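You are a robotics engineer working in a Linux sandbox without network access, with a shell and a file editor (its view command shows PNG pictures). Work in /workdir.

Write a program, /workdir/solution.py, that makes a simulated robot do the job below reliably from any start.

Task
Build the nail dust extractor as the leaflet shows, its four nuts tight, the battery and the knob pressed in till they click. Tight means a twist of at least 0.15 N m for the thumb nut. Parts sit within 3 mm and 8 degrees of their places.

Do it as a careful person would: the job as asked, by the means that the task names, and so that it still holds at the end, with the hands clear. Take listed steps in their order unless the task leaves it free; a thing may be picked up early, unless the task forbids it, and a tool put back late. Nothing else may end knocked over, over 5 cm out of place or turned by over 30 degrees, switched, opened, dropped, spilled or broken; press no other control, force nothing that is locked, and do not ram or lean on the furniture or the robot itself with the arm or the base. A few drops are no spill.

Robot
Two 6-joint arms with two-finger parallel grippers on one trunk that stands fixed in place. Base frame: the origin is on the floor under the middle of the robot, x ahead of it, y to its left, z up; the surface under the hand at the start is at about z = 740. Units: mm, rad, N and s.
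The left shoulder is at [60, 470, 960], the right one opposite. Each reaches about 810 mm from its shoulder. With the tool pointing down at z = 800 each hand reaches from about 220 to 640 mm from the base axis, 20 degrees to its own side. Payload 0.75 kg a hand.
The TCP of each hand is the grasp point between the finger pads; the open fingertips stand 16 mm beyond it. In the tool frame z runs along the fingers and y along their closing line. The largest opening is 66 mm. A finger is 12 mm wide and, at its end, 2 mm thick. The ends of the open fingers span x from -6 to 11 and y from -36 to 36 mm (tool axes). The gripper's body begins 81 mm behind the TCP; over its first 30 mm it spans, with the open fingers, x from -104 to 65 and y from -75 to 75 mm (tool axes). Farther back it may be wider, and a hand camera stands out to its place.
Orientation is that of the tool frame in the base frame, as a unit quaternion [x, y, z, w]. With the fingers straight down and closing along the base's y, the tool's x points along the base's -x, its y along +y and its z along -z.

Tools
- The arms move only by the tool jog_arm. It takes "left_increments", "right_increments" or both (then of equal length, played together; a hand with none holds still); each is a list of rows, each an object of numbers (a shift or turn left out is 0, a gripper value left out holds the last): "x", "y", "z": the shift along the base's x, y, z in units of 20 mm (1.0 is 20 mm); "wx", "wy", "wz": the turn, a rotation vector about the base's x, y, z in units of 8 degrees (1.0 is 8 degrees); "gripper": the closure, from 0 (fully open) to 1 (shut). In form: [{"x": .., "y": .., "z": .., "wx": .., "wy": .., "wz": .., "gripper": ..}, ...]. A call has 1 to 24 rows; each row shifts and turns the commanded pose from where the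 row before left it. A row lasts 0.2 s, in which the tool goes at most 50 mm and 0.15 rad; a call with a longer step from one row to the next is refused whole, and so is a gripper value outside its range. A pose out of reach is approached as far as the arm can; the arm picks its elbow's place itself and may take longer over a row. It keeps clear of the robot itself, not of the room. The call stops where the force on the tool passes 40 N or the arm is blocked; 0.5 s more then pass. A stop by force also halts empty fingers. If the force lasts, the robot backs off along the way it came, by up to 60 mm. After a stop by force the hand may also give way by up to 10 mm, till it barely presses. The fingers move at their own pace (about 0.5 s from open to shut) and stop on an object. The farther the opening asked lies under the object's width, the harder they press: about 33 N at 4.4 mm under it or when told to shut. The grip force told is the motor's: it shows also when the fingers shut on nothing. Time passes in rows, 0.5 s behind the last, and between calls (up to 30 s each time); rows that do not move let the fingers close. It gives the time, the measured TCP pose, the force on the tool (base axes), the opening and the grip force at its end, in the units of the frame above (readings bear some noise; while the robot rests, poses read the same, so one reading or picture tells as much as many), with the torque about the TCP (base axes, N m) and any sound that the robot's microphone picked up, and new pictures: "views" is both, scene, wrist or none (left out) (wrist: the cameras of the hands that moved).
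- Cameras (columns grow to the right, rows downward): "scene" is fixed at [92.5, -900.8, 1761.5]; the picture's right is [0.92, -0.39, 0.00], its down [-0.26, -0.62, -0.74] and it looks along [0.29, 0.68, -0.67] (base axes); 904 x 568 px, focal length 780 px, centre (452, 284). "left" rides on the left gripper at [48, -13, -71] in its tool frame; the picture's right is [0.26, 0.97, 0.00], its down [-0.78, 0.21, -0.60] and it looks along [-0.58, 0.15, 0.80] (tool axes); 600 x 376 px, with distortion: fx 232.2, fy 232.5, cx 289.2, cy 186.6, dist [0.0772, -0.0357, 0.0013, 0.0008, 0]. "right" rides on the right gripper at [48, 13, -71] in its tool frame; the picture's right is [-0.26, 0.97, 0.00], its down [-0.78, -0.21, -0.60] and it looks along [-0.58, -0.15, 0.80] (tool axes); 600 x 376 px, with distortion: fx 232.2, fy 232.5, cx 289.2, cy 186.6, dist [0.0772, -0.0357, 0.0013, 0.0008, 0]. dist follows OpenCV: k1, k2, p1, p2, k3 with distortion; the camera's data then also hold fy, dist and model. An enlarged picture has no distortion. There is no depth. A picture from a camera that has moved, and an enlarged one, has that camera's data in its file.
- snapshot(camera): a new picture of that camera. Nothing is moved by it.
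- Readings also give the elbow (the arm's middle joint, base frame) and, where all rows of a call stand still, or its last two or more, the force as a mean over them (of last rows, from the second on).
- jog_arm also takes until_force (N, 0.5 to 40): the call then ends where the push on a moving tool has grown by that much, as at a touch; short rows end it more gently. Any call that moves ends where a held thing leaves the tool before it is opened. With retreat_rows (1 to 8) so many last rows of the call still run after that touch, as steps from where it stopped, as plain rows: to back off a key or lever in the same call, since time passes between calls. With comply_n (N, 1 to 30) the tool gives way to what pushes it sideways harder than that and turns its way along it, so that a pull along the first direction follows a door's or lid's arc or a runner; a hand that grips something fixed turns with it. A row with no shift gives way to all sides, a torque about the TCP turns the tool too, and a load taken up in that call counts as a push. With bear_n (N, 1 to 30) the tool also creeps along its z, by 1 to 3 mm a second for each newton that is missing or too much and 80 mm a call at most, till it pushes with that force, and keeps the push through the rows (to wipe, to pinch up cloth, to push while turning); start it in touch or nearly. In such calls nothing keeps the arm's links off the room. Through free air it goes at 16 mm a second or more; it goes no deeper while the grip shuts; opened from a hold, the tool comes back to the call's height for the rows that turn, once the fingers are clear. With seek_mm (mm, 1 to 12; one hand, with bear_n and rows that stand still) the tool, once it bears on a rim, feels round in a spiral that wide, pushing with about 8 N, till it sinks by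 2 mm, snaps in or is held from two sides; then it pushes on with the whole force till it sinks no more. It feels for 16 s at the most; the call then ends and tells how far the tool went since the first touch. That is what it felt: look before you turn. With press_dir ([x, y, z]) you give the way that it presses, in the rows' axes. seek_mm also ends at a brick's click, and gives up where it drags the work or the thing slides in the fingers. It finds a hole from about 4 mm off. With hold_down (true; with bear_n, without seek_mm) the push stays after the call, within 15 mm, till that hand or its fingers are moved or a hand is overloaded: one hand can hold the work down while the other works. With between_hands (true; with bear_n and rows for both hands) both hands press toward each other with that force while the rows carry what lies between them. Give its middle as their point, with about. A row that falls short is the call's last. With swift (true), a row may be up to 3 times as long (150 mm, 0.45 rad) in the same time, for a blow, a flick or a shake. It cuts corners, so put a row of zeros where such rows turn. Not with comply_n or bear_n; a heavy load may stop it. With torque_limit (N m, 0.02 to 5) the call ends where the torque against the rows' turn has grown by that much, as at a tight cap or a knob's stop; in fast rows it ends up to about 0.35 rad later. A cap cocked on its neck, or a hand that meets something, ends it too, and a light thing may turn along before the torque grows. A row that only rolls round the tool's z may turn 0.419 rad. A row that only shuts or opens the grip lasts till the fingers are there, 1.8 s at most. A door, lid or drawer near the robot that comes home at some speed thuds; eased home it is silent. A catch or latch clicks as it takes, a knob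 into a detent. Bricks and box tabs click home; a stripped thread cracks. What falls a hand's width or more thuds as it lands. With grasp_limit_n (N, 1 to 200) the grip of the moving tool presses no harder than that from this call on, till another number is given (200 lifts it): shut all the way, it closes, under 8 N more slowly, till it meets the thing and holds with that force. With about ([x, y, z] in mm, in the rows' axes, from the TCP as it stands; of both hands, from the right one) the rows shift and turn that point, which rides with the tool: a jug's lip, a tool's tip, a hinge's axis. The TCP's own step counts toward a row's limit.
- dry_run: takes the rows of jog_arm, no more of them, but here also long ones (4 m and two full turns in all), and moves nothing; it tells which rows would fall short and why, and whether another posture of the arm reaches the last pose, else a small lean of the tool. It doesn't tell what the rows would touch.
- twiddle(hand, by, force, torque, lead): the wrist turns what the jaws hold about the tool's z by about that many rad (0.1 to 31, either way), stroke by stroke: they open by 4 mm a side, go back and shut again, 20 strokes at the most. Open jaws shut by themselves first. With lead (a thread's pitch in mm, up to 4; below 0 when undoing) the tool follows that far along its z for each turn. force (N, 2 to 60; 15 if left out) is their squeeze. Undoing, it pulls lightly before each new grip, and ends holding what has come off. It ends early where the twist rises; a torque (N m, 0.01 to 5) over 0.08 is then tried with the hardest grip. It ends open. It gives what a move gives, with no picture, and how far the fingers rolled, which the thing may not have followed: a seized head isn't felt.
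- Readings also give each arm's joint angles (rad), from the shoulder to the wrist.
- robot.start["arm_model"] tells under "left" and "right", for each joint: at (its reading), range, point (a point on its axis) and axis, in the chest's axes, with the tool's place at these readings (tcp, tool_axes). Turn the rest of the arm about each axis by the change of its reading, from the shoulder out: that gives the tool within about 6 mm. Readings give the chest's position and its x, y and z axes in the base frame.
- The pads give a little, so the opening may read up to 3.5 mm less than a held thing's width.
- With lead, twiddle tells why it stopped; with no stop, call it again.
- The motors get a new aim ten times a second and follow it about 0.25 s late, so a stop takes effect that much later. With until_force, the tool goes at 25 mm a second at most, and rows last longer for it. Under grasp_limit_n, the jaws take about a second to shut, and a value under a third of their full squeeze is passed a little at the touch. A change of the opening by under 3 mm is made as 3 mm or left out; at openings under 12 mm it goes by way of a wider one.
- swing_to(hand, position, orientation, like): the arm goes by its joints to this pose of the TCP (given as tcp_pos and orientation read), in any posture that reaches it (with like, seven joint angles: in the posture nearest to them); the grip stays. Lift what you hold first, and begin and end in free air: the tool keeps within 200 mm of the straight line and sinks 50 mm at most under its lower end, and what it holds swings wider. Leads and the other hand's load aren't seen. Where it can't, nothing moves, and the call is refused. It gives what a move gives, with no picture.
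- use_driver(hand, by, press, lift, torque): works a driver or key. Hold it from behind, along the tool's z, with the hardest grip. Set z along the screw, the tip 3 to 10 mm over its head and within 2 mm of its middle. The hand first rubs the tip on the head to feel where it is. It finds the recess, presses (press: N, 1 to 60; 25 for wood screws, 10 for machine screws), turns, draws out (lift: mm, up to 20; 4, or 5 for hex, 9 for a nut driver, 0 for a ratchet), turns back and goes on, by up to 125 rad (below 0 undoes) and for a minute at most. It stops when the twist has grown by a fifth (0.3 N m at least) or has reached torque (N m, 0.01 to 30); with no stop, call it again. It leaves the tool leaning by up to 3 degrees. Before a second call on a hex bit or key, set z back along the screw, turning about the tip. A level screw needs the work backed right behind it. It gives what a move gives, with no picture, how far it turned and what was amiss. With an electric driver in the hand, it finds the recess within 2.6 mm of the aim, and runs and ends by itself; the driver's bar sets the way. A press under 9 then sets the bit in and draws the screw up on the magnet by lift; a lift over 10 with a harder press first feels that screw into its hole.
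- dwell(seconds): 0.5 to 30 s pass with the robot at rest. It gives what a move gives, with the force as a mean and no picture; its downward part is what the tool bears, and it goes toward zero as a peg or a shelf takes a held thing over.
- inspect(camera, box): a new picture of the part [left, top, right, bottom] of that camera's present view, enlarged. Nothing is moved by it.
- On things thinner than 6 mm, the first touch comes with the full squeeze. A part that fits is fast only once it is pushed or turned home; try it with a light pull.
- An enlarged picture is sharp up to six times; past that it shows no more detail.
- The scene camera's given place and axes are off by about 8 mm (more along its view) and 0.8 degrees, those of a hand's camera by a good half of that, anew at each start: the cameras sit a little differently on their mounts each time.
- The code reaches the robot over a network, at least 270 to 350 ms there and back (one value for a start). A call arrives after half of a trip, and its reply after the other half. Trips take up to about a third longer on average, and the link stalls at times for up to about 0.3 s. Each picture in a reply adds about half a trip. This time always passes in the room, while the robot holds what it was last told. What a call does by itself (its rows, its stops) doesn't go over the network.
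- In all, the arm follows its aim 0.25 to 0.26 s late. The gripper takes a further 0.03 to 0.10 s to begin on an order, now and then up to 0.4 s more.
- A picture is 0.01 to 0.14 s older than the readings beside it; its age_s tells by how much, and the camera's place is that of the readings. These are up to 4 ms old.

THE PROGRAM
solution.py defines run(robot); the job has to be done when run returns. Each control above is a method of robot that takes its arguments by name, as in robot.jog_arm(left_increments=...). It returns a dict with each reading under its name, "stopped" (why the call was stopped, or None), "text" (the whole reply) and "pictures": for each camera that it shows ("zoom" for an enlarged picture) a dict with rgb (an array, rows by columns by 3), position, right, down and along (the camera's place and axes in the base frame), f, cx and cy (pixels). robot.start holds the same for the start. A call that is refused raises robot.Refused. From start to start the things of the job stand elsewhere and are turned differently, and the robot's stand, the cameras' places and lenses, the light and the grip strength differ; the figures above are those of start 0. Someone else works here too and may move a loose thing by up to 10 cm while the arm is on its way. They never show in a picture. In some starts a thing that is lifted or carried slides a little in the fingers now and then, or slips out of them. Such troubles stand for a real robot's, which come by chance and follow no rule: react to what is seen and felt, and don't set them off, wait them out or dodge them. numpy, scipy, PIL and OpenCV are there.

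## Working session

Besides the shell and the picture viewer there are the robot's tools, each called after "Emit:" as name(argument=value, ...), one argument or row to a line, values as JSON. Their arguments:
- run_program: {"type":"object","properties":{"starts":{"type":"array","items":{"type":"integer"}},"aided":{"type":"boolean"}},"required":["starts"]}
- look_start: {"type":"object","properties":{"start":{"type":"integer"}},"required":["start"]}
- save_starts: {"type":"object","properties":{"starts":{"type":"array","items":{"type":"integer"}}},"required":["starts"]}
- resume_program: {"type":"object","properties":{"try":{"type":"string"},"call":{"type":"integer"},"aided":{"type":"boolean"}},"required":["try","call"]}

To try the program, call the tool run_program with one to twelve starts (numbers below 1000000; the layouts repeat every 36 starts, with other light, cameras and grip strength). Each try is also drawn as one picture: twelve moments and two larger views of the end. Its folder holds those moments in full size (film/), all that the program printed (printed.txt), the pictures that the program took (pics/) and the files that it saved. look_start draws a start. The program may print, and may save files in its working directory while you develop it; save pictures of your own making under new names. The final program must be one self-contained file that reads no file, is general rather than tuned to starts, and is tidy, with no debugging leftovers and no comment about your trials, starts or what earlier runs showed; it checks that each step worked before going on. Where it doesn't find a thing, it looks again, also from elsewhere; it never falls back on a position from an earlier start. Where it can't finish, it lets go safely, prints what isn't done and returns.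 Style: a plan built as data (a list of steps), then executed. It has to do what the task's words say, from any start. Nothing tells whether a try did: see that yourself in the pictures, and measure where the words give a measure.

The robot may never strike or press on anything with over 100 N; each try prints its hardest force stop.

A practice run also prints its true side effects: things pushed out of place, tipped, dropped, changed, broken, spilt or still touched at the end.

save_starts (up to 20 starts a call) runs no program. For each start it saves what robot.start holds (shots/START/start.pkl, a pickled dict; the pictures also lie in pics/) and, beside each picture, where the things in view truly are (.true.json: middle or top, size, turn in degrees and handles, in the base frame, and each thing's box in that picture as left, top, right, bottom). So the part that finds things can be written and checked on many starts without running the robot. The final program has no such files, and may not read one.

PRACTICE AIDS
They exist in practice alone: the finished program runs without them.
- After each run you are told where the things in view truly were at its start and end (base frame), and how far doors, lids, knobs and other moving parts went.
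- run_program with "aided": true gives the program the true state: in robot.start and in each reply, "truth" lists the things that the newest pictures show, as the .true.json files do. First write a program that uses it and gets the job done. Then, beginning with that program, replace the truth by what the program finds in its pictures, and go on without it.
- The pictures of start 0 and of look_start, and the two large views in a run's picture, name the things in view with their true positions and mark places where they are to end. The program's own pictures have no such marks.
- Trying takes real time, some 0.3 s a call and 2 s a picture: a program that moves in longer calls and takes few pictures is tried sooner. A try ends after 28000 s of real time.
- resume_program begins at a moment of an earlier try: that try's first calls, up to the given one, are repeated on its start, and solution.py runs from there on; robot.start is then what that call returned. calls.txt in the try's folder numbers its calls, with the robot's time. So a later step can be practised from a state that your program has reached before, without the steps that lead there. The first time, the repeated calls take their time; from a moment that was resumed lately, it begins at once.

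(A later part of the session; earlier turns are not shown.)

```bash
cd /workdir && cat src/c_vision.py src/d_parts.py
```

```text
# ---------------------------------------------------------------- pictures

LIGHT = np.array([1, 1, 1]) / 3
BLUE, TEAL, GREEN = np.array([-0.7, 0, 0.7]), np.array([-0.9, 0.45, 0.45]), np.array([-0.5, 1, -0.5])
RED, YELLOW = np.array([1.6, -0.8, -0.8]), np.array([2.0, 2.0, -4.0])


def camera_pose(picture):
    axes = np.column_stack([picture["right"], picture["down"], picture["along"]])
    return pose(picture["position"], Rotation.from_matrix(axes).as_matrix())


class View:
    """A picture with the place that it was taken from, and the solids that stand in its way."""

    def __init__(self, picture, place):
        self.rgb, self.pose = picture["rgb"], place
        self.height, self.width = self.rgb.shape[:2]
        self.focal = np.array([picture["f"], picture.get("fy", picture["f"])])
        self.centre = np.array([picture["cx"], picture["cy"]]) - 0.5
        self.lens = np.array(picture["dist"], float) if "dist" in picture else None
        self.tone = np.log(self.rgb.astype(np.float32) + 12)
        self.tool, self.angles, self.covers, self.tinted = None, None, [], True

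    @property
    def eye(self):
        return self.pose[:3, 3]

    def depth(self, points):
        return (points - self.eye) @ self.pose[:3, 2]

    def project(self, points):
        local = (points - self.eye) @ self.pose[:3, :3]
        ray = local[..., :2] / np.maximum(local[..., 2:], 1)
        if self.lens is not None:
            k1, k2, p1, p2 = self.lens[:4]
            x, y = ray[..., 0], ray[..., 1]
            r = np.minimum(x * x + y * y, 2.2)
            gain = 1 + k1 * r + k2 * r * r
            ray = np.stack([x * gain + 2 * p1 * x * y + p2 * (r + 2 * x * x),
                            y * gain + p1 * (r + 2 * y * y) + 2 * p2 * x * y], -1)
        return ray * self.focal + self.centre

    def rays(self, pixels):
        ray = (np.reshape(pixels, (-1, 1, 2)) - self.centre) / self.focal
        if self.lens is not None:
            ray = cv2.undistortPoints(ray, np.eye(3), self.lens)
        return np.c_[ray.reshape(-1, 2), np.ones(len(ray))] @ self.pose[:3, :3].T

    def on_level(self, pixels, z):
        rays = self.rays(pixels)
        return self.eye + rays * ((z - self.eye[2]) / np.minimum(rays[:, 2:], -1e-3))

    def sample(self, image, pixels):
        pixels = pixels.astype(np.float32)
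        return cv2.remap(image, pixels[..., 0], pixels[..., 1], cv2.INTER_LINEAR, borderMode=cv2.BORDER_REPLICATE)

    def frames(self, pixels):
        x, y = pixels[..., 0], pixels[..., 1]
        return (x > 2) & (x < self.width - 3) & (y > 2) & (y < self.height - 3)

    def shows(self, points):
        """Which points lie in the picture with nothing in front of them."""
        shown = self.frames(self.project(points)) & (self.depth(points) > 20)
        for solid, place, grown in self.covers:
            back = inverse(place)
            shown &= ~solid.hides(carry(back, points), carry(back, self.eye), grown)
        return shown

    def behind(self, solids):
        """The same view, with these placed solids known to stand in its way."""
        view = copy.copy(self)
        view.covers = self.covers + [(solid, place, 1.0) for solid, place in solids]
        return view

    def table_mask(self):
        """Which pixels show the table, or what stands on it."""
        pixels = np.stack(np.meshgrid(np.arange(3, self.width, 4), np.arange(3, self.height, 4)), -1)
        shown = self.shows(self.on_level(pixels, TABLE + 20)).reshape(pixels.shape[:2]).astype(np.uint8)
        return cv2.resize(shown, (self.width, self.height), interpolation=cv2.INTER_NEAREST)

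    def patches(self):
        """The colour's name, the middle pixel and the area (square mm) of each coloured patch."""
        tone, table = cv2.GaussianBlur(self.tone, (0, 0), 1.0), self.table_mask() > 0
        light, hues = tone.mean(-1), -np.diff(tone, axis=-1)
        bright = table & (light >= np.percentile(light[table], 60)) & (light < 5.55) & (np.abs(hues).max(-1) < 0.12)
        red, yellow = np.moveaxis(hues - (np.median(hues[bright], 0) if bright.any() else 0), -1, 0)
        dark = light < np.percentile(light[table], 80) - 0.95
        yellower = yellow - cv2.morphologyEx(yellow, cv2.MORPH_OPEN, np.ones((21, 21), np.uint8))
        masks = {"blue": (red < -0.2) & (yellow < -0.19), "teal": (red < -0.2) & (np.abs(yellow) < 0.15),
                 "copper": (red > 0.1) & (yellow > 0.025) & ~dark, "pink": (red > 0.18) & (yellow < 0.01) & ~dark,
                 "cream": (yellower > 0.042) & (yellow > 0.03) & (np.abs(red - 0.02) < 0.05) & ~dark,
                 "black": cv2.morphologyEx(np.uint8(dark), cv2.MORPH_OPEN, np.ones((11, 11), np.uint8)) > 0}
        for colour, mask in masks.items():
            _, _, sizes, middles = cv2.connectedComponentsWithStats(np.uint8(mask & table))
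            for count, middle in zip(sizes[1:, 4], middles[1:]):
                a, b, c = self.on_level(middle + np.array([[0, 0], [1, 0], [0, 1]]), TABLE + 12)
                yield colour, middle, count * np.linalg.norm(np.cross(b - a, c - a))

    def edge_maps(self, slack):
        """For each of eight directions, how strong an edge runs within slack pixels."""
        tone = cv2.GaussianBlur(self.tone, (0, 0), 0.9)
        dx, dy = cv2.Sobel(tone, cv2.CV_32F, 1, 0) / 4, cv2.Sobel(tone, cv2.CV_32F, 0, 1) / 4
        steps = np.array([contrast(dx * x + dy * y) for x, y, _ in compass(16)[:8].astype(np.float32)])
        steps *= steps > 0.9 * steps.max(0)
        disc = cv2.getStructuringElement(cv2.MORPH_ELLIPSE, (2 * slack + 1,) * 2)
        return np.array([cv2.GaussianBlur(cv2.dilate(s * s / (s * s + 0.005), disc), (0, 0), slack * 0.7) for s in steps])


def contrast(step):
    """Size of a step in log colour, with a change of hue counted more than one of brightness."""
    grey = step.mean(-1)
    return np.sqrt(grey ** 2 + 2 * ((step - grey[..., None]) ** 2).sum(-1))


def edge_rows(points, along, towards=(0, 0, 0), tint=(0, 0, 0)):
    """Edge points with their direction, one of their sides, and the tint that this side has more of (if known)."""
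    return np.hstack([np.broadcast_to(column, (len(points), 3)) for column in (points, along, towards, tint)])


class Shape:
    """The edges of a part in its own frame, and its solids."""

    def __init__(self, step=None, solids=()):
        self.step = step
        self.edges = self.near_edges = np.zeros((0, 12))
        self.solids, self.drums, self.blocks = list(solids), [], []

    def points_between(self, a, b):
        a, b = np.array(a, float), np.array(b, float)
        count = max(2, int(np.linalg.norm(b - a) / self.step))
        return a + (np.arange(count)[:, None] + 0.5) / count * (b - a), unit(b - a)

    def line(self, a, b, *side):
        self.edges = np.vstack([self.edges, edge_rows(*self.points_between(a, b), *side)])

    def rectangle(self, xs, ys, z, tint=(0, 0, 0), corner=0.0):
        """The inside has more of the tint."""
        for x, inwards in zip(xs, (1, -1)):
            self.line((x, ys[0] + corner, z), (x, ys[1] - corner, z), (inwards, 0, 0), tint)
        for y, inwards in zip(ys, (1, -1)):
            self.line((xs[0] + corner, y, z), (xs[1] - corner, y, z), (0, inwards, 0), tint)

    def rim(self, x, y, z, radius, tint):
        out = compass(max(12, int(2 * np.pi * radius / self.step)))
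        return edge_rows([x, y, z] + radius * out, np.cross(UP, out), -out, tint)

    def circle(self, x, y, z, radius, tint=(0, 0, 0)):
        self.edges = np.vstack([self.edges, self.rim(x, y, z, radius, tint)])

    def lips(self, *rectangle):
        """The inner edges of a rim, which are sharp only where one looks over the rim."""
        count = len(self.edges)
        self.rectangle(*rectangle)
        self.edges, self.near_edges = self.edges[:count], self.edges[count:]

    def drum(self, x, y, radius, heights, tint=None):
        """An upright cylinder; without a tint, only its flanks count as edges."""
        self.drums.append((x, y, radius, heights, tint))
        self.solids.append(Solid([[x, y, z] + radius * out for z in np.subtract(heights, (0, 0.5)) for out in compass(12)]))

    def block(self, half_x, half_y, heights, rounding, corner, tint, levels=(-1, 1)):
        """A box whose level edges and upright corners are rounded; levels tells if its foot and its top count."""
        half = np.array([half_x, half_y, (heights[1] - heights[0]) / 2])
        self.blocks.append((np.mean(heights) * UP, half, (rounding, rounding, corner), tint, levels))
        self.solids.append(box((-half_x, half_x), (-half_y, half_y), np.subtract(heights, (0, 0.5))))

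    def drum_outline(self, eye, x, y, radius, heights, tint):
        away = np.r_[eye[:2] - [x, y], 0]
        ratio = radius / (np.linalg.norm(away) + 1e-9)
        for side in (1, -1) if ratio < 0.7 else ():
            out = unit(away) * ratio + side * np.cross(UP, unit(away)) * np.sqrt(1 - ratio ** 2)
            ends = [[x, y, z] + radius * out for z in heights]
            yield edge_rows(*self.points_between(*ends), -out, (0, 0, 0) if tint is None else tint)
        for z, outwards in zip(heights, (-1, 1)) if tint is not None else ():
            rows = self.rim(x, y, z, radius, tint)
            flank_seen = ((eye - rows[:, :3]) * rows[:, 6:9]).sum(1) < 0
            yield rows[flank_seen != ((eye[2] - z) * outwards > 0)]

    def block_outline(self, eye, middle, half, roundings, tint, levels):
        for axis, others in enumerate(([1, 2], [0, 2], [0, 1])):
            along, rounding = np.eye(3)[axis], roundings[axis]
            length = half[axis] - roundings[2 if axis < 2 else 0]
            for signs in itertools.product((1, -1), levels if axis < 2 else (1, -1)):
                corner = np.zeros(3)
                corner[others] = (half[others] - rounding) * signs
                sight = (eye - middle - corner) * (1 - along)
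                out = unit(np.cross(along, sight))
                out = out * np.sign(out @ corner) + sight * rounding / (sight @ sight)
                if (out[others] * signs > 0).all():
                    ends = [middle + corner + rounding * out + end * length * along for end in (-1, 1)]
                    yield edge_rows(*self.points_between(*ends), -out, tint)

    def visible(self, eye):
        """The edge rows that can be seen from the eye."""
        near = self.near_edges[((eye - self.near_edges[:, :3]) * self.near_edges[:, 6:9]).sum(1) < 0.05 * eye[2]]
        edges = np.vstack([self.edges, near, *(rows for drum in self.drums for rows in self.drum_outline(eye, *drum))])
        for solid in self.solids:
            edges = edges[~solid.hides(edges[:, :3], eye, -0.3)]
        return np.vstack([edges, *(rows for block in self.blocks for rows in self.block_outline(eye, *block))])


def edge_pixels(view, shape, place):
    """Points, pixels, normals and tint steps of a shape's edges that the view shows."""
    edges = shape.visible(carry(inverse(place), view.eye))
    edges = edges[view.shows(carry(place, edges[:, :3]))]
    points = carry(place, edges[:, :3])
    pixels = view.project(points)
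    along = view.project(points + 0.3 * edges[:, 3:6] @ place[:3, :3].T) - pixels
    normals = along[:, ::-1] * [-1, 1] / (np.linalg.norm(along, axis=1)[:, None] + 1e-9)
    towards = view.project(points + 0.3 * edges[:, 6:9] @ place[:3, :3].T) - pixels
    return points, pixels, normals, edges[:, 9:] * np.sign((towards * normals).sum(1))[:, None]


def edge_candidates(view, pixels, normals, tints, reach, stride):
    """Offsets and weights of the picture's edges along each normal."""
    offsets = np.arange(-reach - 2, reach + 3) * stride
    across = pixels[:, None] + normals[:, None] * offsets[None, :, None]
    along = (normals[:, ::-1] * [1, -1])[:, None]
    profile = sum(view.sample(view.tone, across + k * along) for k in (-3, -1.5, 0, 1.5, 3)) / 5
    step = profile[:, 2:] - profile[:, :-2]
    size = np.where(tints.any(1)[:, None] & view.tinted, (step * tints[:, None]).sum(2), contrast(step))
    before, here, after = size[:, :-2], size[:, 1:-1], size[:, 2:]
    peak = (here > before) & (here >= after) & (here > 0) & view.frames(across[:, 2:-2])
    fraction = 0.5 * (before - after) / np.minimum(before - 2 * here + after, -1e-9)
    return offsets[2:-2] + peak * fraction * stride, peak * (here ** 2 / (here ** 2 + 0.06 ** 2)) ** 1.5


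class Fit:
    """A shape's pose as its edges in some views tell it, given a guess and that guess's covariance."""
    WIDE, NEAR, FINE = (9, 7, 5, 3.5, 2.5, 1.7, 1.2, 1), (4, 3, 2, 1.4, 1), (2, 1.4, 1)

    def __init__(self, views, shape, guess, covariance, blurs=NEAR, start=None, stride=1.0):
        self.pose = guess if start is None else start
        pivot = guess[:3, 3]
        self.support, self.count, self.information = 0.0, 0, np.zeros((6, 6))
        prior = np.linalg.inv(covariance)
        for blur in np.multiply(blurs, stride):
            slopes, offsets, weights = [], [], []
            for view in views:
                points, pixels, normals, tints = edge_pixels(view, shape, self.pose)
                if len(points):
                    push = np.stack([((view.project(points + 0.05 * axis) - pixels) * normals).sum(1) / 0.05
                                     for axis in np.eye(3)], 1)
                    slopes.append(np.c_[push, np.cross(points - pivot, push)])
                    found = edge_candidates(view, pixels, normals, tints, int(2.5 * blur / stride) + 2, stride)
                    offsets.append(found[0])
                    weights.append(found[1])
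            if not slopes:
                self.support, self.count = 0.0, 0
                break
            slopes, offsets, weights = np.vstack(slopes), np.vstack(offsets), np.vstack(weights)
            so_far, twist = twist_between(guess, self.pose, pivot), np.zeros(6)
            for _ in range(4):
                likely = weights * np.exp(-0.5 * ((offsets - (slopes @ twist)[:, None]) / blur) ** 2)
                total = likely.sum(1)
                trust = 0.3 * total / (total + 0.15) / blur ** 2
                aim = (likely * offsets).sum(1) / (total + 1e-9)
                self.information = slopes.T @ (slopes * trust[:, None])
                twist = np.linalg.solve(self.information + prior, slopes.T @ (trust * aim) - prior @ so_far)
            self.pose = nudged(self.pose, twist, pivot)
            self.support, self.count = likely.max(1).sum(), len(likely)

    @property
    def quality(self):
        return self.support / (self.count + 5)


def search(views, shape, places, yaws, keep=5, slack=2, stance=np.eye(4)):
    """The poses among these places and yaws at which the shape's edges best meet the pictures' edges, with scores."""
    scores, counts = np.zeros((2, len(yaws), len(places)))
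    middle = places.mean(0)
    for view in views:
        maps, mask = view.edge_maps(slack), view.table_mask()
        for i, yaw in enumerate(yaws):
            turned = flat((0, 0, 0), yaw) @ stance
            edges = shape.visible(carry(inverse(turned), view.eye - middle))
            edges = edges[::len(edges) // 120 + 1]
            points = places[:, None] + carry(turned, edges[:, :3])
            pixels = view.project(points)
            along = view.project(points + edges[:, 3:6] @ turned[:3, :3].T) - pixels
            bins = np.rint(np.arctan2(along[..., 0], -along[..., 1]) * 8 / np.pi).astype(int) % 8
            framed = view.frames(pixels)
            x, y = (np.rint(pixels) * framed[..., None]).astype(int).transpose(2, 0, 1)
            shown = framed * mask[y, x]
            scores[i] += (maps[bins, y, x] * shown).mean(1)
            counts[i] += shown.mean(1)
    scores /= counts + 0.3
    best = []
    for _ in range(keep):
        i, j = np.unravel_index(scores.argmax(), scores.shape)
        best.append((scores[i, j], flat(places[j], yaws[i]) @ stance))
        near = np.linalg.norm(places - places[j], axis=1) < 3 * shape.step
        scores[np.ix_(np.abs(wrapped(yaws - yaws[i])) < 0.2, near)] = -1
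    return best


# ---------------------------------------------------------------- the parts (mm); each stands on its origin

WALL_TOP, FLOOR, DECK, POST_TOP = 77.7, 8.5, 46.1, 88.5
HOUSING_MIDDLE = np.array([25.0, -26.0, 0.0])
POSTS = [(52.5, 52.5), (52.5, -52.5), (-52.5, 52.5), (-52.5, -52.5)]


def housing_shape():
    """The origin is under the middle of the posts; x points to the back, y to the left."""
    s = Shape(4)
    s.rectangle((-81.9, 132.1), (-81.9, 81.9), WALL_TOP)
    s.rectangle((-78.2, 78.2), (-78.2, 78.2), WALL_TOP, -LIGHT)
    s.rectangle((-78.2, 78.2), (-78.2, 78.2), FLOOR)
    s.rectangle((-81.9, 132.1), (-134.1, -81.9), DECK)
    s.rectangle((25.1, 93.8), (-125.2, -90.6), DECK, -LIGHT)
    s.rectangle((25.1, 93.8), (-125.2, -90.6), DECK - 24.4)
    s.line((-81.9, -134.1, 6), (132.1, -134.1, 6))
    s.line((-81.9, -134.1, 6), (-81.9, -81.9, 6))
    for y, top in ((-134.1, DECK), (-81.9, DECK), (81.9, WALL_TOP)):
        s.line((-81.9, y, 6), (-81.9, y, top))
    s.solids = [box(xs, ys, (0, top)) for xs, ys, top in (
        ((-82, -78), (-82, 82), WALL_TOP), ((78, 132), (-82, 82), WALL_TOP), ((-82, 132), (78, 82), WALL_TOP),
        ((-82, 132), (-82, -78), WALL_TOP), ((-82, 25), (-134, -80), DECK), ((94, 132), (-134, -80), DECK),
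        ((-82, 132), (-134, -125.2), DECK), ((-82, 132), (-90.6, -80), DECK), ((-80, 80), (-80, 80), FLOOR))]
    for x, y in POSTS:
        s.drum(x, y, 2.35, (FLOOR + 3, POST_TOP - 2))
    for y in (50, -50):
        s.drum(105, y, 3.8, (WALL_TOP + 1, 86))
    s.drum(-42, -108, 2.85, (DECK + 1, 54))
    return s


def mat_shape(half_x, pins, rails):
    s = Shape(6)
    s.rectangle((-half_x, half_x), (-145, 145), 8, -LIGHT, 10)
    s.solids = [box((-half_x - 1, half_x + 1), (-146, 146), (0, 6))]
    s.solids += [box((x - 2.5, x + 2.5), (y - 2.5, y + 2.5), (6, 12)) for x, y in pins]
    s.solids += [box((-20, 130), (y - 4.5, y + 4.5), (6, 15.5)) for y in rails]
    return s


def wedge(front, back, half_width):
    """The room that the leaflet takes, which leans back along x."""
    profile = (front, 0), (front + 148.5, 264), (back - 40, 264), (back, 0)
    return Solid([(x, y, z) for x, z in profile for y in (-half_width, half_width)])


def leaflet_shape():
    s, up = Shape(8, [wedge(0, 190, 211)]), np.array([0.49, 0, 0.87])
    for height in (0, 8, 96, 184, 272, 303):
        s.line(height * up + [0, -210, 0], height * up + [0, 210, 0])
    for y in (-210, -101.5, 0, 101.5, 210):
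        s.line((0, y, 0), (303 if abs(y) > 200 else 272) * up + [0, y, 0])
    return s


def ring_shape(radius, tint):
    s = Shape(0.8)
    s.drum(0, 0, radius, (0.35, 9.45), tint)
    s.circle(0, 0, 9.2, 2.82, -LIGHT)
    return s


def nut_shape():
    s = Shape(1.2)
    s.drum(0, 0, 11.0, (4.2, 13.5), RED)
    s.circle(0, 0, 14, 3.5, -LIGHT)
    s.circle(0, 0, 14, 10.6)
    s.circle(0, 0, 0, 3.3, -LIGHT)
    return s


def knob_shape():
    s = Shape(1.2)
    s.drum(0, 0, 10.97, (0, 14.6), RED)
    s.circle(0, 0, 16, 9.6)
    s.circle(0, 0, 0, 3.3, -LIGHT)
    return s


def fan_shape():
    s = Shape(3)
    s.block(60, 60, (0, 25), 0.1, 6, -LIGHT)
    s.rectangle((-60, 60), (-60, 60), 25, corner=7)
    s.circle(0, 0, 25, 55.7)
    s.circle(0, 0, 25.6, 14.1, LIGHT)
    for x, y in POSTS:
        s.circle(x, y, 24.3, 2.8, -LIGHT)
    return s


def frame_shape():
    """Its bar and its pockets run along x."""
    s = Shape(3)
    for side in (1, -1):
        s.line((side * 60, -44, 11.5), (side * 60, 44, 11.5))
        s.line((-40, side * 8.55, 11.5), (40, side * 8.55, 11.5), (0, -side, 0), LIGHT)
        s.line((-40, side * 45.4, 11.5), (40, side * 45.4, 11.5))
        for end in (1, -1):
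            s.line((end * 41.5, side * 10, 11.5), (end * 41.5, side * 42, 11.5))
            s.line((end * 3, side * 12, 2), (end * 3, side * 40, 2), (-end, 0, 0), LIGHT)
            s.line((end * 36.1, side * 12, 2), (end * 36.1, side * 40, 2), (end, 0, 0), LIGHT)
        s.solids += [box((side * 41.5, side * 60), (-60, 60), (0, 11.4)), box((-42, 42), (side * 45, side * 47), (0, 11.4))]
    s.solids.append(box((-42, 42), (-8.5, 8.5), (0, 11.4)))
    for x, y in POSTS:
        s.drum(x, y, 6, (13, 22.6))
        s.circle(x, y, 23, 5.9, LIGHT)
        s.circle(x, y, 22.6, 2.8, -LIGHT)
    return s


def cassette_shape():
    s = Shape(2)
    s.block(40.65, 17.7, (0, 20), 0.5, 1.5, TEAL)
    s.lips((-39.2, 39.2), (-16.2, 16.2), 19.55, -TEAL, 2)
    return s


def grille_shape():
    """Its slots run along x."""
    s = Shape(3)
    s.rectangle((-77.2, 77.2), (-77.2, 77.2), 1.3, corner=6)
    for y in range(-40, 41, 10):
        for xs in ((11.5, 60.6), (-60.6, -11.5)):
            s.rectangle(xs, (y - 2.3, y + 2.3), 1.3, -LIGHT, 1.3)
    for x, y in POSTS:
        s.circle(x, y, 1.3, 2.5, -LIGHT)
    s.drum(0, 0, 8, (1.5, 14.4), RED)
    s.solids.append(box((-77, 77), (-77, 77), (0, 1.3)))
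    return s


def battery_shape():
    s = Shape(2)
    s.block(33.9, 16.8, (0, 42), 2.5, 2.5, -LIGHT)
    for x in (-7, 0, 7):
        s.rectangle((x - 2.5, x + 2.5), (-9.5, 9.5), 42, GREEN, 1)
    return s


def rest_shape():
    s = Shape(3)
    s.block(76.3, 23.2, (0, 12), 0.5, 8, RED, levels=(-1,))
    s.block(76.1, 23.1, (12, 30), 7.5, 7.5, RED, levels=(1,))
    for x in (50, -50):
        s.circle(x, 0, 0, 4.6, -LIGHT)
    return s


class Kind:
    """A sort of part.

    turns: in how many headings it fits (0: in any).
    hold: the width of what the fingers hold, and from which height to which they may hold it.
    squeeze: the force to hold it with. handle: it is held by something round.
    colour: the name of the colour that gives it away. topples: how many of its ways to lie are looked for.
    """

    def __init__(self, name, shape, size, turns, hold, squeeze, colour, handle=False, topples=0):
        self.name, self.shape, self.size, self.turns = name, shape, np.array(size, float), turns
        self.width, self.lowest, self.highest = hold
        self.squeeze, self.colour, self.handle = squeeze, colour, handle or not turns
        self.middle = size[2] / 2 * UP
        self.radius = np.hypot(*size[:2]) / 2 if turns else size[0] / 2
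        self.corners = np.vstack([solid.corners for solid in shape.solids])
        self.skin = Solid(self.corners).skin(max(6.0, self.radius / 5))
        falls = [(0, 0, 0), (0, np.pi / 2, 0), (0, np.pi, 0), (np.pi / 2, 0, 0)][:topples + 1]
        self.stances = [self.standing(spin(fall)) for fall in falls]
        self.leanings = [] if turns else [self.standing(spin([0, tilt, 0])) for tilt in (0.45, 0.95)]
        self.reversible = topples == 1

    def extent(self, direction):
        """Its size along a direction of its own frame."""
        if self.turns:
            return np.abs(direction) @ self.size
        return self.size[0] * np.hypot(*direction[:2]) + self.size[2] * abs(direction[2])

    def standing(self, turn):
        """Its pose when it lies turned so, with its middle over the origin."""
        return pose(self.extent(turn[2]) / 2 * UP - turn @ self.middle, turn)

    def alike(self, place):
        """The poses that look like this one."""
        count = self.turns or 24
        return [place @ flat((0, 0, 0), i * 2 * np.pi / count) for i in range(count)]


DAMPER = Kind("damper", ring_shape(7.49, BLUE), (15, 15, 10), 0, (15, 1.8, 10), 14, "blue", topples=1)
SPACER = Kind("spacer", ring_shape(6.03, YELLOW), (12, 12, 10), 0, (12, 1.8, 10), 15, "cream", topples=1)
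FAN = Kind("fan", fan_shape(), (120, 120, 25), 4, (40, 17, 25.6), 30, "black", handle=True)
FRAME = Kind("frame", frame_shape(), (120, 120, 23), 2, (17, 3.5, 11.5), 30, None)
CASSETTE = Kind("cassette", cassette_shape(), (81.3, 35.4, 20), 2, (35.4, 11.5, 20), 15, "teal", topples=3)
GRILLE = Kind("grille", grille_shape(), (154, 154, 15), 2, (16, 4, 15), 30, None, handle=True)
NUT = Kind("nut", nut_shape(), (22, 22, 14), 0, (22, 4.5, 14), 15, "copper", topples=2)
KNOB = Kind("knob", knob_shape(), (22, 22, 16), 0, (22, 5, 14.6), 20, "copper", topples=2)
BATTERY = Kind("battery", battery_shape(), (68, 34, 42), 2, (34, 33.5, 39.5), 30, "black", topples=3)
REST = Kind("wrist rest", rest_shape(), (152, 46, 30), 2, (46, 5, 24), 20, "pink", topples=3)
HOUSING = housing_shape()
KIT = {REST: 1, CASSETTE: 2, FAN: 1, BATTERY: 1, GRILLE: 1, FRAME: 1, NUT: 4, KNOB: 1, DAMPER: 4, SPACER: 4}
PATCH_AREAS = {"blue": (60, 500), "cream": (50, 350), "copper": (70, 1000), "teal": (300, 5000),
               "pink": (1500, 15000), "black": (1200, 25000)}

# What surrounds the housing, from its middle: a wall and a shelf, where the leaflet may be, and where to look for props.
WALLS = Shape(solids=[box((-400, 600), (600, 700), (0, 800)), box((100, 600), (-900, -615), (0, 800))])
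LEAFLET_ZONE = Shape(solids=[wedge(155, 480, 300)])
PINS = list(itertools.product((-66, -112), (-105.6, -35.2, 35.2, 105.6)))
PROPS = {"left mat": (mat_shape(135.5, PINS, ()), (-15, 300, 0), (72, 42)),
         "right mat": (mat_shape(143, (), (21.5, 96.5)), (-5, -295, 0), (72, 42)),
         "leaflet": (leaflet_shape(), (225, 0, 0), (60, 90))}
MATS = ["left mat", "right mat"]


class Thing:
    """A part that has been found."""

    def __init__(self, kind, place):
        self.kind, self.pose = kind, place
        self.seated, self.fast, self.turned = False, False, 0.0

    @property
    def middle(self):
        return carry(self.pose, self.kind.middle)
```

```bash
cd /workdir && cat src/e_calibration.py src/f_bench.py src/g_survey.py
```

```text
# ---------------------------------------------------------------- calibration

class Calibration:
    """Finds each arm's joint offsets and camera mount from its views of things that lie flat and still."""
    ARM_DOUBT = np.r_[0.03, 0.03, 0.04, 0.06, 0.04, 0.05, [4.0] * 3, [0.005] * 3]

    def __init__(self, arms):
        self.arms = arms
        self.state = np.zeros(24)
        self.prior = self.state.copy()
        self.doubt = np.tile(self.ARM_DOUBT, 2)
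        self.covariance = np.diag(self.doubt ** 2)
        self.marks, self.sightings = {}, []

    def add_mark(self, name, place):
        self.marks[name] = len(self.state)
        values = np.r_[place[:3, 3], yaw_of(place)]
        self.state, self.prior = np.r_[self.state, values], np.r_[self.prior, values]
        self.doubt = np.r_[self.doubt, 40, 40, 1.0, 0.2]
        self.solve(0)

    def mark(self, name, state=None):
        values = (self.state if state is None else state)[self.marks[name]:]
        return flat(values[:3], values[3])

    def seen_from(self, state, arm, angles, name):
        """The pose of a mark in the camera's frame."""
        values = state[12 * self.arms.index(arm):]
        camera = arm.chain.forward(angles + values[:6]) @ arm.nominal_mount @ pose(values[6:9], spin(values[9:12]))
        return inverse(camera) @ self.mark(name, state)

    def miss(self, arm, angles, name, camera, place):
        """How far the model puts a mark from this place, and how that changes with the model."""
        def error(state):
            return twist_between(place, camera @ self.seen_from(state, arm, angles, name), place[:3, 3])
        now, slopes = error(self.state), np.zeros((6, len(self.state)))
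        first = 12 * self.arms.index(arm)
        for i in [*range(first, first + 12), *range(self.marks[name], self.marks[name] + 4)]:
            slopes[:, i] = (error(self.state + 1e-5 * np.eye(len(self.state))[i]) - now) / 1e-5
        return now, slopes

    def expect(self, arm, view, name):
        """Where the view should show a mark, with the covariance of that."""
        place = self.mark(name)
        slopes = self.miss(arm, view.angles, name, view.pose, place)[1]
        return place, slopes @ self.covariance @ slopes.T + moved_spread(spread(1, 0.25), place[:3, 3] - view.eye)

    def add(self, arm, view, name, fit):
        floor = moved_spread(spread(0.25, 0.06), fit.pose[:3, 3] - view.eye) + spread(0.15, 0.06)
        covariance = np.linalg.inv(fit.information + np.linalg.inv(spread(100, 30))) * 4 + floor
        self.sightings.append((arm, view.angles, name, view.pose, fit.pose, np.linalg.inv(covariance)))
        self.solve()

    def solve(self, rounds=3):
        self.misfits = []
        for i in range(rounds + 1):
            matrix, vector = np.diag(self.doubt ** -2.0), (self.prior - self.state) / self.doubt ** 2
            self.misfits = []
            for *sighting, weight in self.sightings:
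                error, slopes = self.miss(*sighting)
                self.misfits.append(error @ weight @ error)
                weight = weight / (1 + (i > 0) * self.misfits[-1] / 20)
                matrix, vector = matrix + slopes.T @ weight @ slopes, vector - slopes.T @ weight @ error
            self.covariance = np.linalg.inv(matrix)
            if rounds:
                self.state = self.state + self.covariance @ vector
        for arm, values in zip(self.arms, self.state[:24].reshape(2, 12)):
            arm.offsets, arm.mount = values[:6].copy(), pose(values[6:9], spin(values[9:]))


# ---------------------------------------------------------------- the bench

class Bench:
    """Knows where things are, and moves the hands between them."""

    def __init__(self, robot):
        self.arms = [Arm(robot, "left"), Arm(robot, "right")]
        self.calibration = Calibration(self.arms)
        self.middle, self.props, self.things, self.away = None, {}, [], []
        self.chance = np.random.default_rng(0)

    @property
    def housing(self):
        return self.props["housing"][1]

    def lay_out(self, housing):
        """The housing stands in the middle of the work space."""
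        self.middle = np.r_[carry(housing, HOUSING_MIDDLE)[:2], TABLE]
        self.props = {"housing": (HOUSING, housing), "walls": (WALLS, pose(self.middle)),
                      "leaflet": (LEAFLET_ZONE, pose(self.middle))}

    def move_housing(self, place):
        """Notes that the housing, with all that is fitted to it, now stands here."""
        place = flat([*place[:2, 3], self.housing[2, 3]], yaw_of(place))
        for thing in self.things:
            if thing.seated:
                thing.pose = place @ inverse(self.housing) @ thing.pose
        self.props["housing"] = HOUSING, place

    def loose(self, kind):
        return [thing for thing in self.things if thing.kind is kind and not thing.seated]

    def solids(self, but=()):
        """The placed solids of all but these things and props."""
        bodies = {**self.props, **{thing: (thing.kind.shape, thing.pose) for thing in self.things}}
        return [(solid, place) for body, (shape, place) in bodies.items() if body not in but for solid in shape.solids]

    def room(self, points, but=(), enough=25.0, ground=TABLE):
        """How far each point is from the table and from all that stands on it, up to what is enough."""
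        room = np.minimum(points[:, 2] - ground, enough)
        low, high = points.min(0) - enough, points.max(0) + enough
        for solid, place in self.solids(but):
            corners = carry(place, solid.corners)
            if (corners.min(0) < high).all() and (corners.max(0) > low).all():
                room = np.minimum(room, solid.distance(carry(inverse(place), points)))
        return room

    def support(self, spot, span):
        """The height at which a thing this wide lies with its middle over a spot."""
        for mat in set(MATS) & set(self.props):
            x, y, _ = carry(inverse(self.props[mat][1]), spot)
            if mat == "right mat" and span > 140 and -5 < x < 115 and abs(y - 59) < 22:
                return TABLE + 16
            if abs(x) < 120 and abs(y) < 130:
                return TABLE + 8
        return TABLE

    def landing(self, thing):
        """A spot a little over the foot of a part that has fallen straight down."""
        points = carry(thing.pose, thing.kind.skin)
        fall = next(fall for fall in itertools.count(0, 3) if self.room(points - fall * UP, [thing]).min() < 3)
        return np.r_[thing.middle[:2], points[:, 2].min() - fall + 7]

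    def in_sight(self, eye, points, but=()):
        shown = np.ones(len(points), bool)
        for solid, place in self.solids(but):
            back = inverse(place)
            shown &= ~solid.hides(carry(back, points), carry(back, eye), 0)
        return shown

    def detours(self, arm, goal):
        """Postures to pass on the way to a pose: none, then ever higher and nearer ones, then some to the side."""
        yield []
        for aside, (level, reach) in itertools.product((0, 60, -60, 130, -130), (
                (860, 590), (900, 590), (950, 590), (900, 480), (980, 450), (1000, 370))):
            yield [arm.posture(arm.lifted(shifted(tool, [0, aside, 0]), level, reach)) for tool in (arm.target, goal)]

    def way(self, arm, goal):
        """Postures that lead to a pose through free air, the lowest such way; None if there is none."""
        skin, but = arm.skin(), [arm.load]
        ends = np.array([self.room(carry(tool, skin), but).min() for tool in (arm.target, goal)])
        for margin, over in itertools.product((22, 10), self.detours(arm, goal)):
            corners = [arm.aim, *over, arm.posture(goal)]
            if any(q is None for q in corners):
                continue
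            postures = []
            for a, b in zip(corners, corners[1:]):
                steps = np.abs(b - a) / [0.06, 0.06, 0.11, 0.12, 0.12, 0.13] * (1.5 if arm.load else 1)
                shares = np.linspace(0, 1, int(np.ceil(steps.max() * 1.3)) + 1)[1:]
                postures += [a + (b - a) * (share - np.sin(2 * np.pi * share) / 15) for share in shares]
            tools = [arm.chain.forward(q + arm.offsets) for q in postures]
            gone = np.array([[np.linalg.norm(tool[:3, 3] - end[:3, 3]) for end in (arm.target, goal)] for tool in tools])
            if all(self.room(carry(tool, skin), but).min() > min(margin, (ends - 3 + far * 0.2).min()) for tool, far in zip(tools, gone)):
                return postures
        return None

    def travel(self, arm, goal):
        """Takes a hand to a pose, with the other one out of the way."""
        for other in self.arms:
            if other is not arm:
                self.park(other)
        if arm in self.away:
            self.away.remove(arm)
        self.go(arm, goal)

    def go(self, arm, goal):
        postures = self.way(arm, goal)
        if postures is None:
            raise Trouble("there is no free way for the %s hand" % arm.side)
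        arm.trim = np.zeros(6)
        arm.play(postures or [arm.aim])
        if arm.adrift or np.linalg.norm(arm.error[:3]) > 15:
            arm.anchor()

    def park(self, arm):
        if arm not in self.away:
            self.go(arm, hand_pose(arm.chain.shoulder * [0, 0.9, 0] + [320, 0, 1020]))
            self.away.append(arm)

    def aimed(self, arm, target, distance, yaw, lean, roll=0.0, aside=0.0):
        """The tool pose that shows a target in the part of the picture that the fingers leave free, so far aside."""
        tool = hand_pose((0, 0, 0), heading(target - arm.chain.shoulder) + yaw, lean) @ pose(axes=spin([roll, 0, 0]))
        sight = unit([1.1 * np.tan(aside), -0.41 - 0.15 * abs(aside), 1])
        return shifted(tool, target - carry(tool @ arm.nominal_mount, distance * sight))

    def is_free(self, arm, tool):
        return self.room(carry(tool, arm.skin()), [arm.load]).min() > 22

    def vantage(self, target, distance, unlike=(), arms=None, but=()):
        """An arm and a pose for it that show the target well, from another side than these eyes."""
        options = []
        for arm, yaw, lean, roll in itertools.product(arms or self.arms, np.arange(-3, 4) * 0.5, np.arange(-4, 6) * 0.15,
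                                                      np.arange(-2, 3) * 0.3):
            tool = self.aimed(arm, target, distance, yaw, lean, roll, roll)
            q, eye = arm.posture(tool), arm.camera(tool)[:3, 3]
            if q is not None:
                sight = unit(eye - target)
                apart = min([np.arccos(np.clip(sight @ unit(other - target), -1, 1)) for other in unlike], default=1)
                cost = (np.abs(q - arm.aim).max() + 1.5 * (arm in self.away) + 4 * abs(np.arccos(sight[2]) - 0.35)
                        + 15 * max(0, 0.55 - apart) + 3 * abs(roll))
                options.append((cost, arm, tool, eye))
        for _, arm, tool, eye in sorted(options, key=lambda option: option[0]):
            if (self.in_sight(eye, target + 8 * compass(4), [*MATS, *but]).all() and self.is_free(arm, tool)
                    and self.way(arm, tool) is not None):
                return arm, tool
        raise Trouble("no hand can look at %.0f, %.0f" % tuple(target[:2]))


# ---------------------------------------------------------------- finding the housing

HOUSING_CORNERS = np.array([(x, y, 60) for x in (-82, 132) for y in (-134, 82)])


def merit(fit):
    return fit.quality * min(1, fit.count / 300)


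def find_housing(bench):
    """Looks over the table till the housing shows, and makes it the mark for the calibration."""
    arm = bench.arms[0]
    for place, lean in (((350, 100, 1040), 0), ((370, 200, 1060), 0.2), ((330, 30, 1060), 0.25), ((300, 150, 1080), 0.1)):
        bench.travel(arm, hand_pose(place, 0, lean))
        view = arm.look()
        guesses = search([view], HOUSING, grid([470, 80, TABLE], 130, 200, 8), np.radians(np.arange(-180, 180, 5.0)), 8)
        fit = max((Fit([view], HOUSING, guess, moved_spread(spread(9, 4), guess[:3, 3] - view.eye)
                       + spread([10, 10, 1], [0.1, 0.1, 4])) for _, guess in guesses), key=merit)
        if merit(fit) > 0.48:
            bench.calibration.add_mark("housing", flat([*fit.pose[:2, 3], TABLE], yaw_of(fit.pose)))
            bench.calibration.add(arm, view, "housing", fit)
            bench.lay_out(bench.calibration.mark("housing"))
            return
    raise Trouble("the housing isn't to be seen")


def telling_poses(bench, arm, count):
    """Poses from which a view of the housing tells most about the arm."""
    calibration, options = bench.calibration, []
    target = carry(bench.housing, (20, -30, 50))
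    for _ in range(2500):
        distance, *angles = bench.chance.uniform([200, -2, -0.4, -0.5], [420, 2, 0.8, 0.5])
        tool = bench.aimed(arm, target, distance, *angles)
        q = arm.posture(tool)
        if q is not None and abs(q[3]) < 1 and len(options) < 250 and bench.room(carry(tool, arm.skin()), enough=70).min() > 60:
            camera = arm.camera(tool)
            noise = moved_spread(spread(0.25, 0.06), target - camera[:3, 3]) + spread(distance ** 2 / 3e5, distance / 3000)
            options.append((tool, calibration.miss(arm, q, "housing", camera, bench.housing)[1], noise))
    doubt, chosen = calibration.covariance, []
    while options and len(chosen) < count:
        gains = [np.linalg.det(slopes @ doubt @ slopes.T + noise) / np.linalg.det(noise) for _, slopes, noise in options]
        tool, slopes, noise = options.pop(np.argmax(gains))
        doubt = doubt - doubt @ slopes.T @ np.linalg.solve(slopes @ doubt @ slopes.T + noise, slopes @ doubt)
        chosen.append(arm.posture(tool))
    return chosen


def sight_housing(bench, arm):
    """Adds the present view of the housing to the calibration; tells whether that worked."""
    view = arm.look()
    guess, doubt = bench.calibration.expect(arm, view, "housing")
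    twists = bench.chance.multivariate_normal(np.zeros(6), doubt, 25 if np.trace(doubt[:3, :3]) > 50 else 2)
    starts = [guess] + [nudged(guess, twist, guess[:3, 3]) for twist in twists]
    fit = max((Fit([view], HOUSING, guess, doubt, start=start) for start in starts), key=merit)
    fit = Fit([arm.zoom(carry(fit.pose, HOUSING_CORNERS), 12), view], HOUSING, guess, doubt * 25, Fit.FINE, fit.pose)
    if merit(fit) > 0.48:
        bench.calibration.add(arm, view, "housing", fit)
        bench.lay_out(bench.calibration.mark("housing"))
    return merit(fit) > 0.48


def calibrate(bench):
    for arm in bench.arms:
        arm.anchor()
    find_housing(bench)
    for arm in bench.arms:
        missing = 9
        for _ in range(3):
            postures = telling_poses(bench, arm, missing)
            while postures:
                q = postures.pop(np.argmin([np.abs(q - arm.aim).max() for q in postures]))
                goal = arm.chain.forward(q + arm.offsets)
                if bench.way(arm, goal) is not None:
                    bench.travel(arm, goal)
                    missing -= sight_housing(bench, arm)
        if missing > 2:
            raise Trouble("the %s arm can't be calibrated" % arm.side)
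        arm.slack = 1.5


# ---------------------------------------------------------------- finding the parts

def work_space(bench, height):
    """Spots where parts may lie: just over the table, and over what stands on it up to this height."""
    spots = grid(bench.middle + [35, -20, 12], 280, 560, 20)
    for _ in range(10):
        spots[bench.room(spots, MATS, 6) < 5, 2] += 10
    return spots[spots[:, 2] < TABLE + height]


def shows_well(view, spots):
    """Which spots lie near, steeply below, and in the part of the picture that the fingers leave free."""
    sights = view.eye - spots
    return ((np.abs(view.project(spots) - [290, 56]) < [270, 46]).all(1) & (np.linalg.norm(sights, axis=1) < 430)
            & (np.linalg.norm(sights[:, :2], axis=1) < 0.9 * sights[:, 2]))


def sweep(bench, spots, strays):
    """Views that between them show these spots, but for so many stray ones."""
    lens = {arm: View(arm.lens, None) for arm in bench.arms}
    while len(spots) > strays:
        options = []
        for _ in range(600):
            arm = bench.arms[bench.chance.integers(2)]
            target = spots[bench.chance.integers(len(spots))]
            tool = bench.aimed(arm, target, *bench.chance.uniform([260, -1.6, -0.5], [340, 1.6, 0.7]))
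            q, view = arm.posture(tool), lens[arm]
            if q is not None:
                view.pose = arm.camera(tool)
                shown = shows_well(view, spots)
                effort = 1.5 + np.abs(q - arm.aim).max() + 2 * (arm in bench.away)
                options.append((shown.sum() / effort, arm, tool, shown))
        for _, arm, tool, shown in sorted(options, key=lambda option: -option[0])[:60]:
            shown &= bench.in_sight(arm.camera(tool)[:3, 3], spots, MATS)
            if shown.any() and bench.is_free(arm, tool) and bench.way(arm, tool) is not None:
                break
        else:
            return
        bench.travel(arm, tool)
        spots = spots[~shown]
        yield arm.look()


def find_props(bench, views):
    """The mats and the leaflet, which the hands have to keep clear of."""
    for name, (shape, offset, reach) in PROPS.items():
        spot = bench.middle + offset
        near = [view.behind(bench.solids(but=["leaflet"])) for view in
                sorted(views, key=lambda view: -view.shows(spot + shape.edges[:, :3]).sum())[:8]]
        guesses = search(near, shape, grid(spot, *reach, 6), np.radians(np.arange(-24, 25, 2.0)), 4, 3)
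        fit = max((Fit(near, shape, guess, spread([6, 6, 1], [0.1, 0.1, 2]), Fit.WIDE) for _, guess in guesses),
                  key=lambda fit: fit.support)
        if fit.quality > 0.25:
            yield name, (shape, flat([*fit.pose[:2, 3], TABLE], yaw_of(fit.pose)))
```

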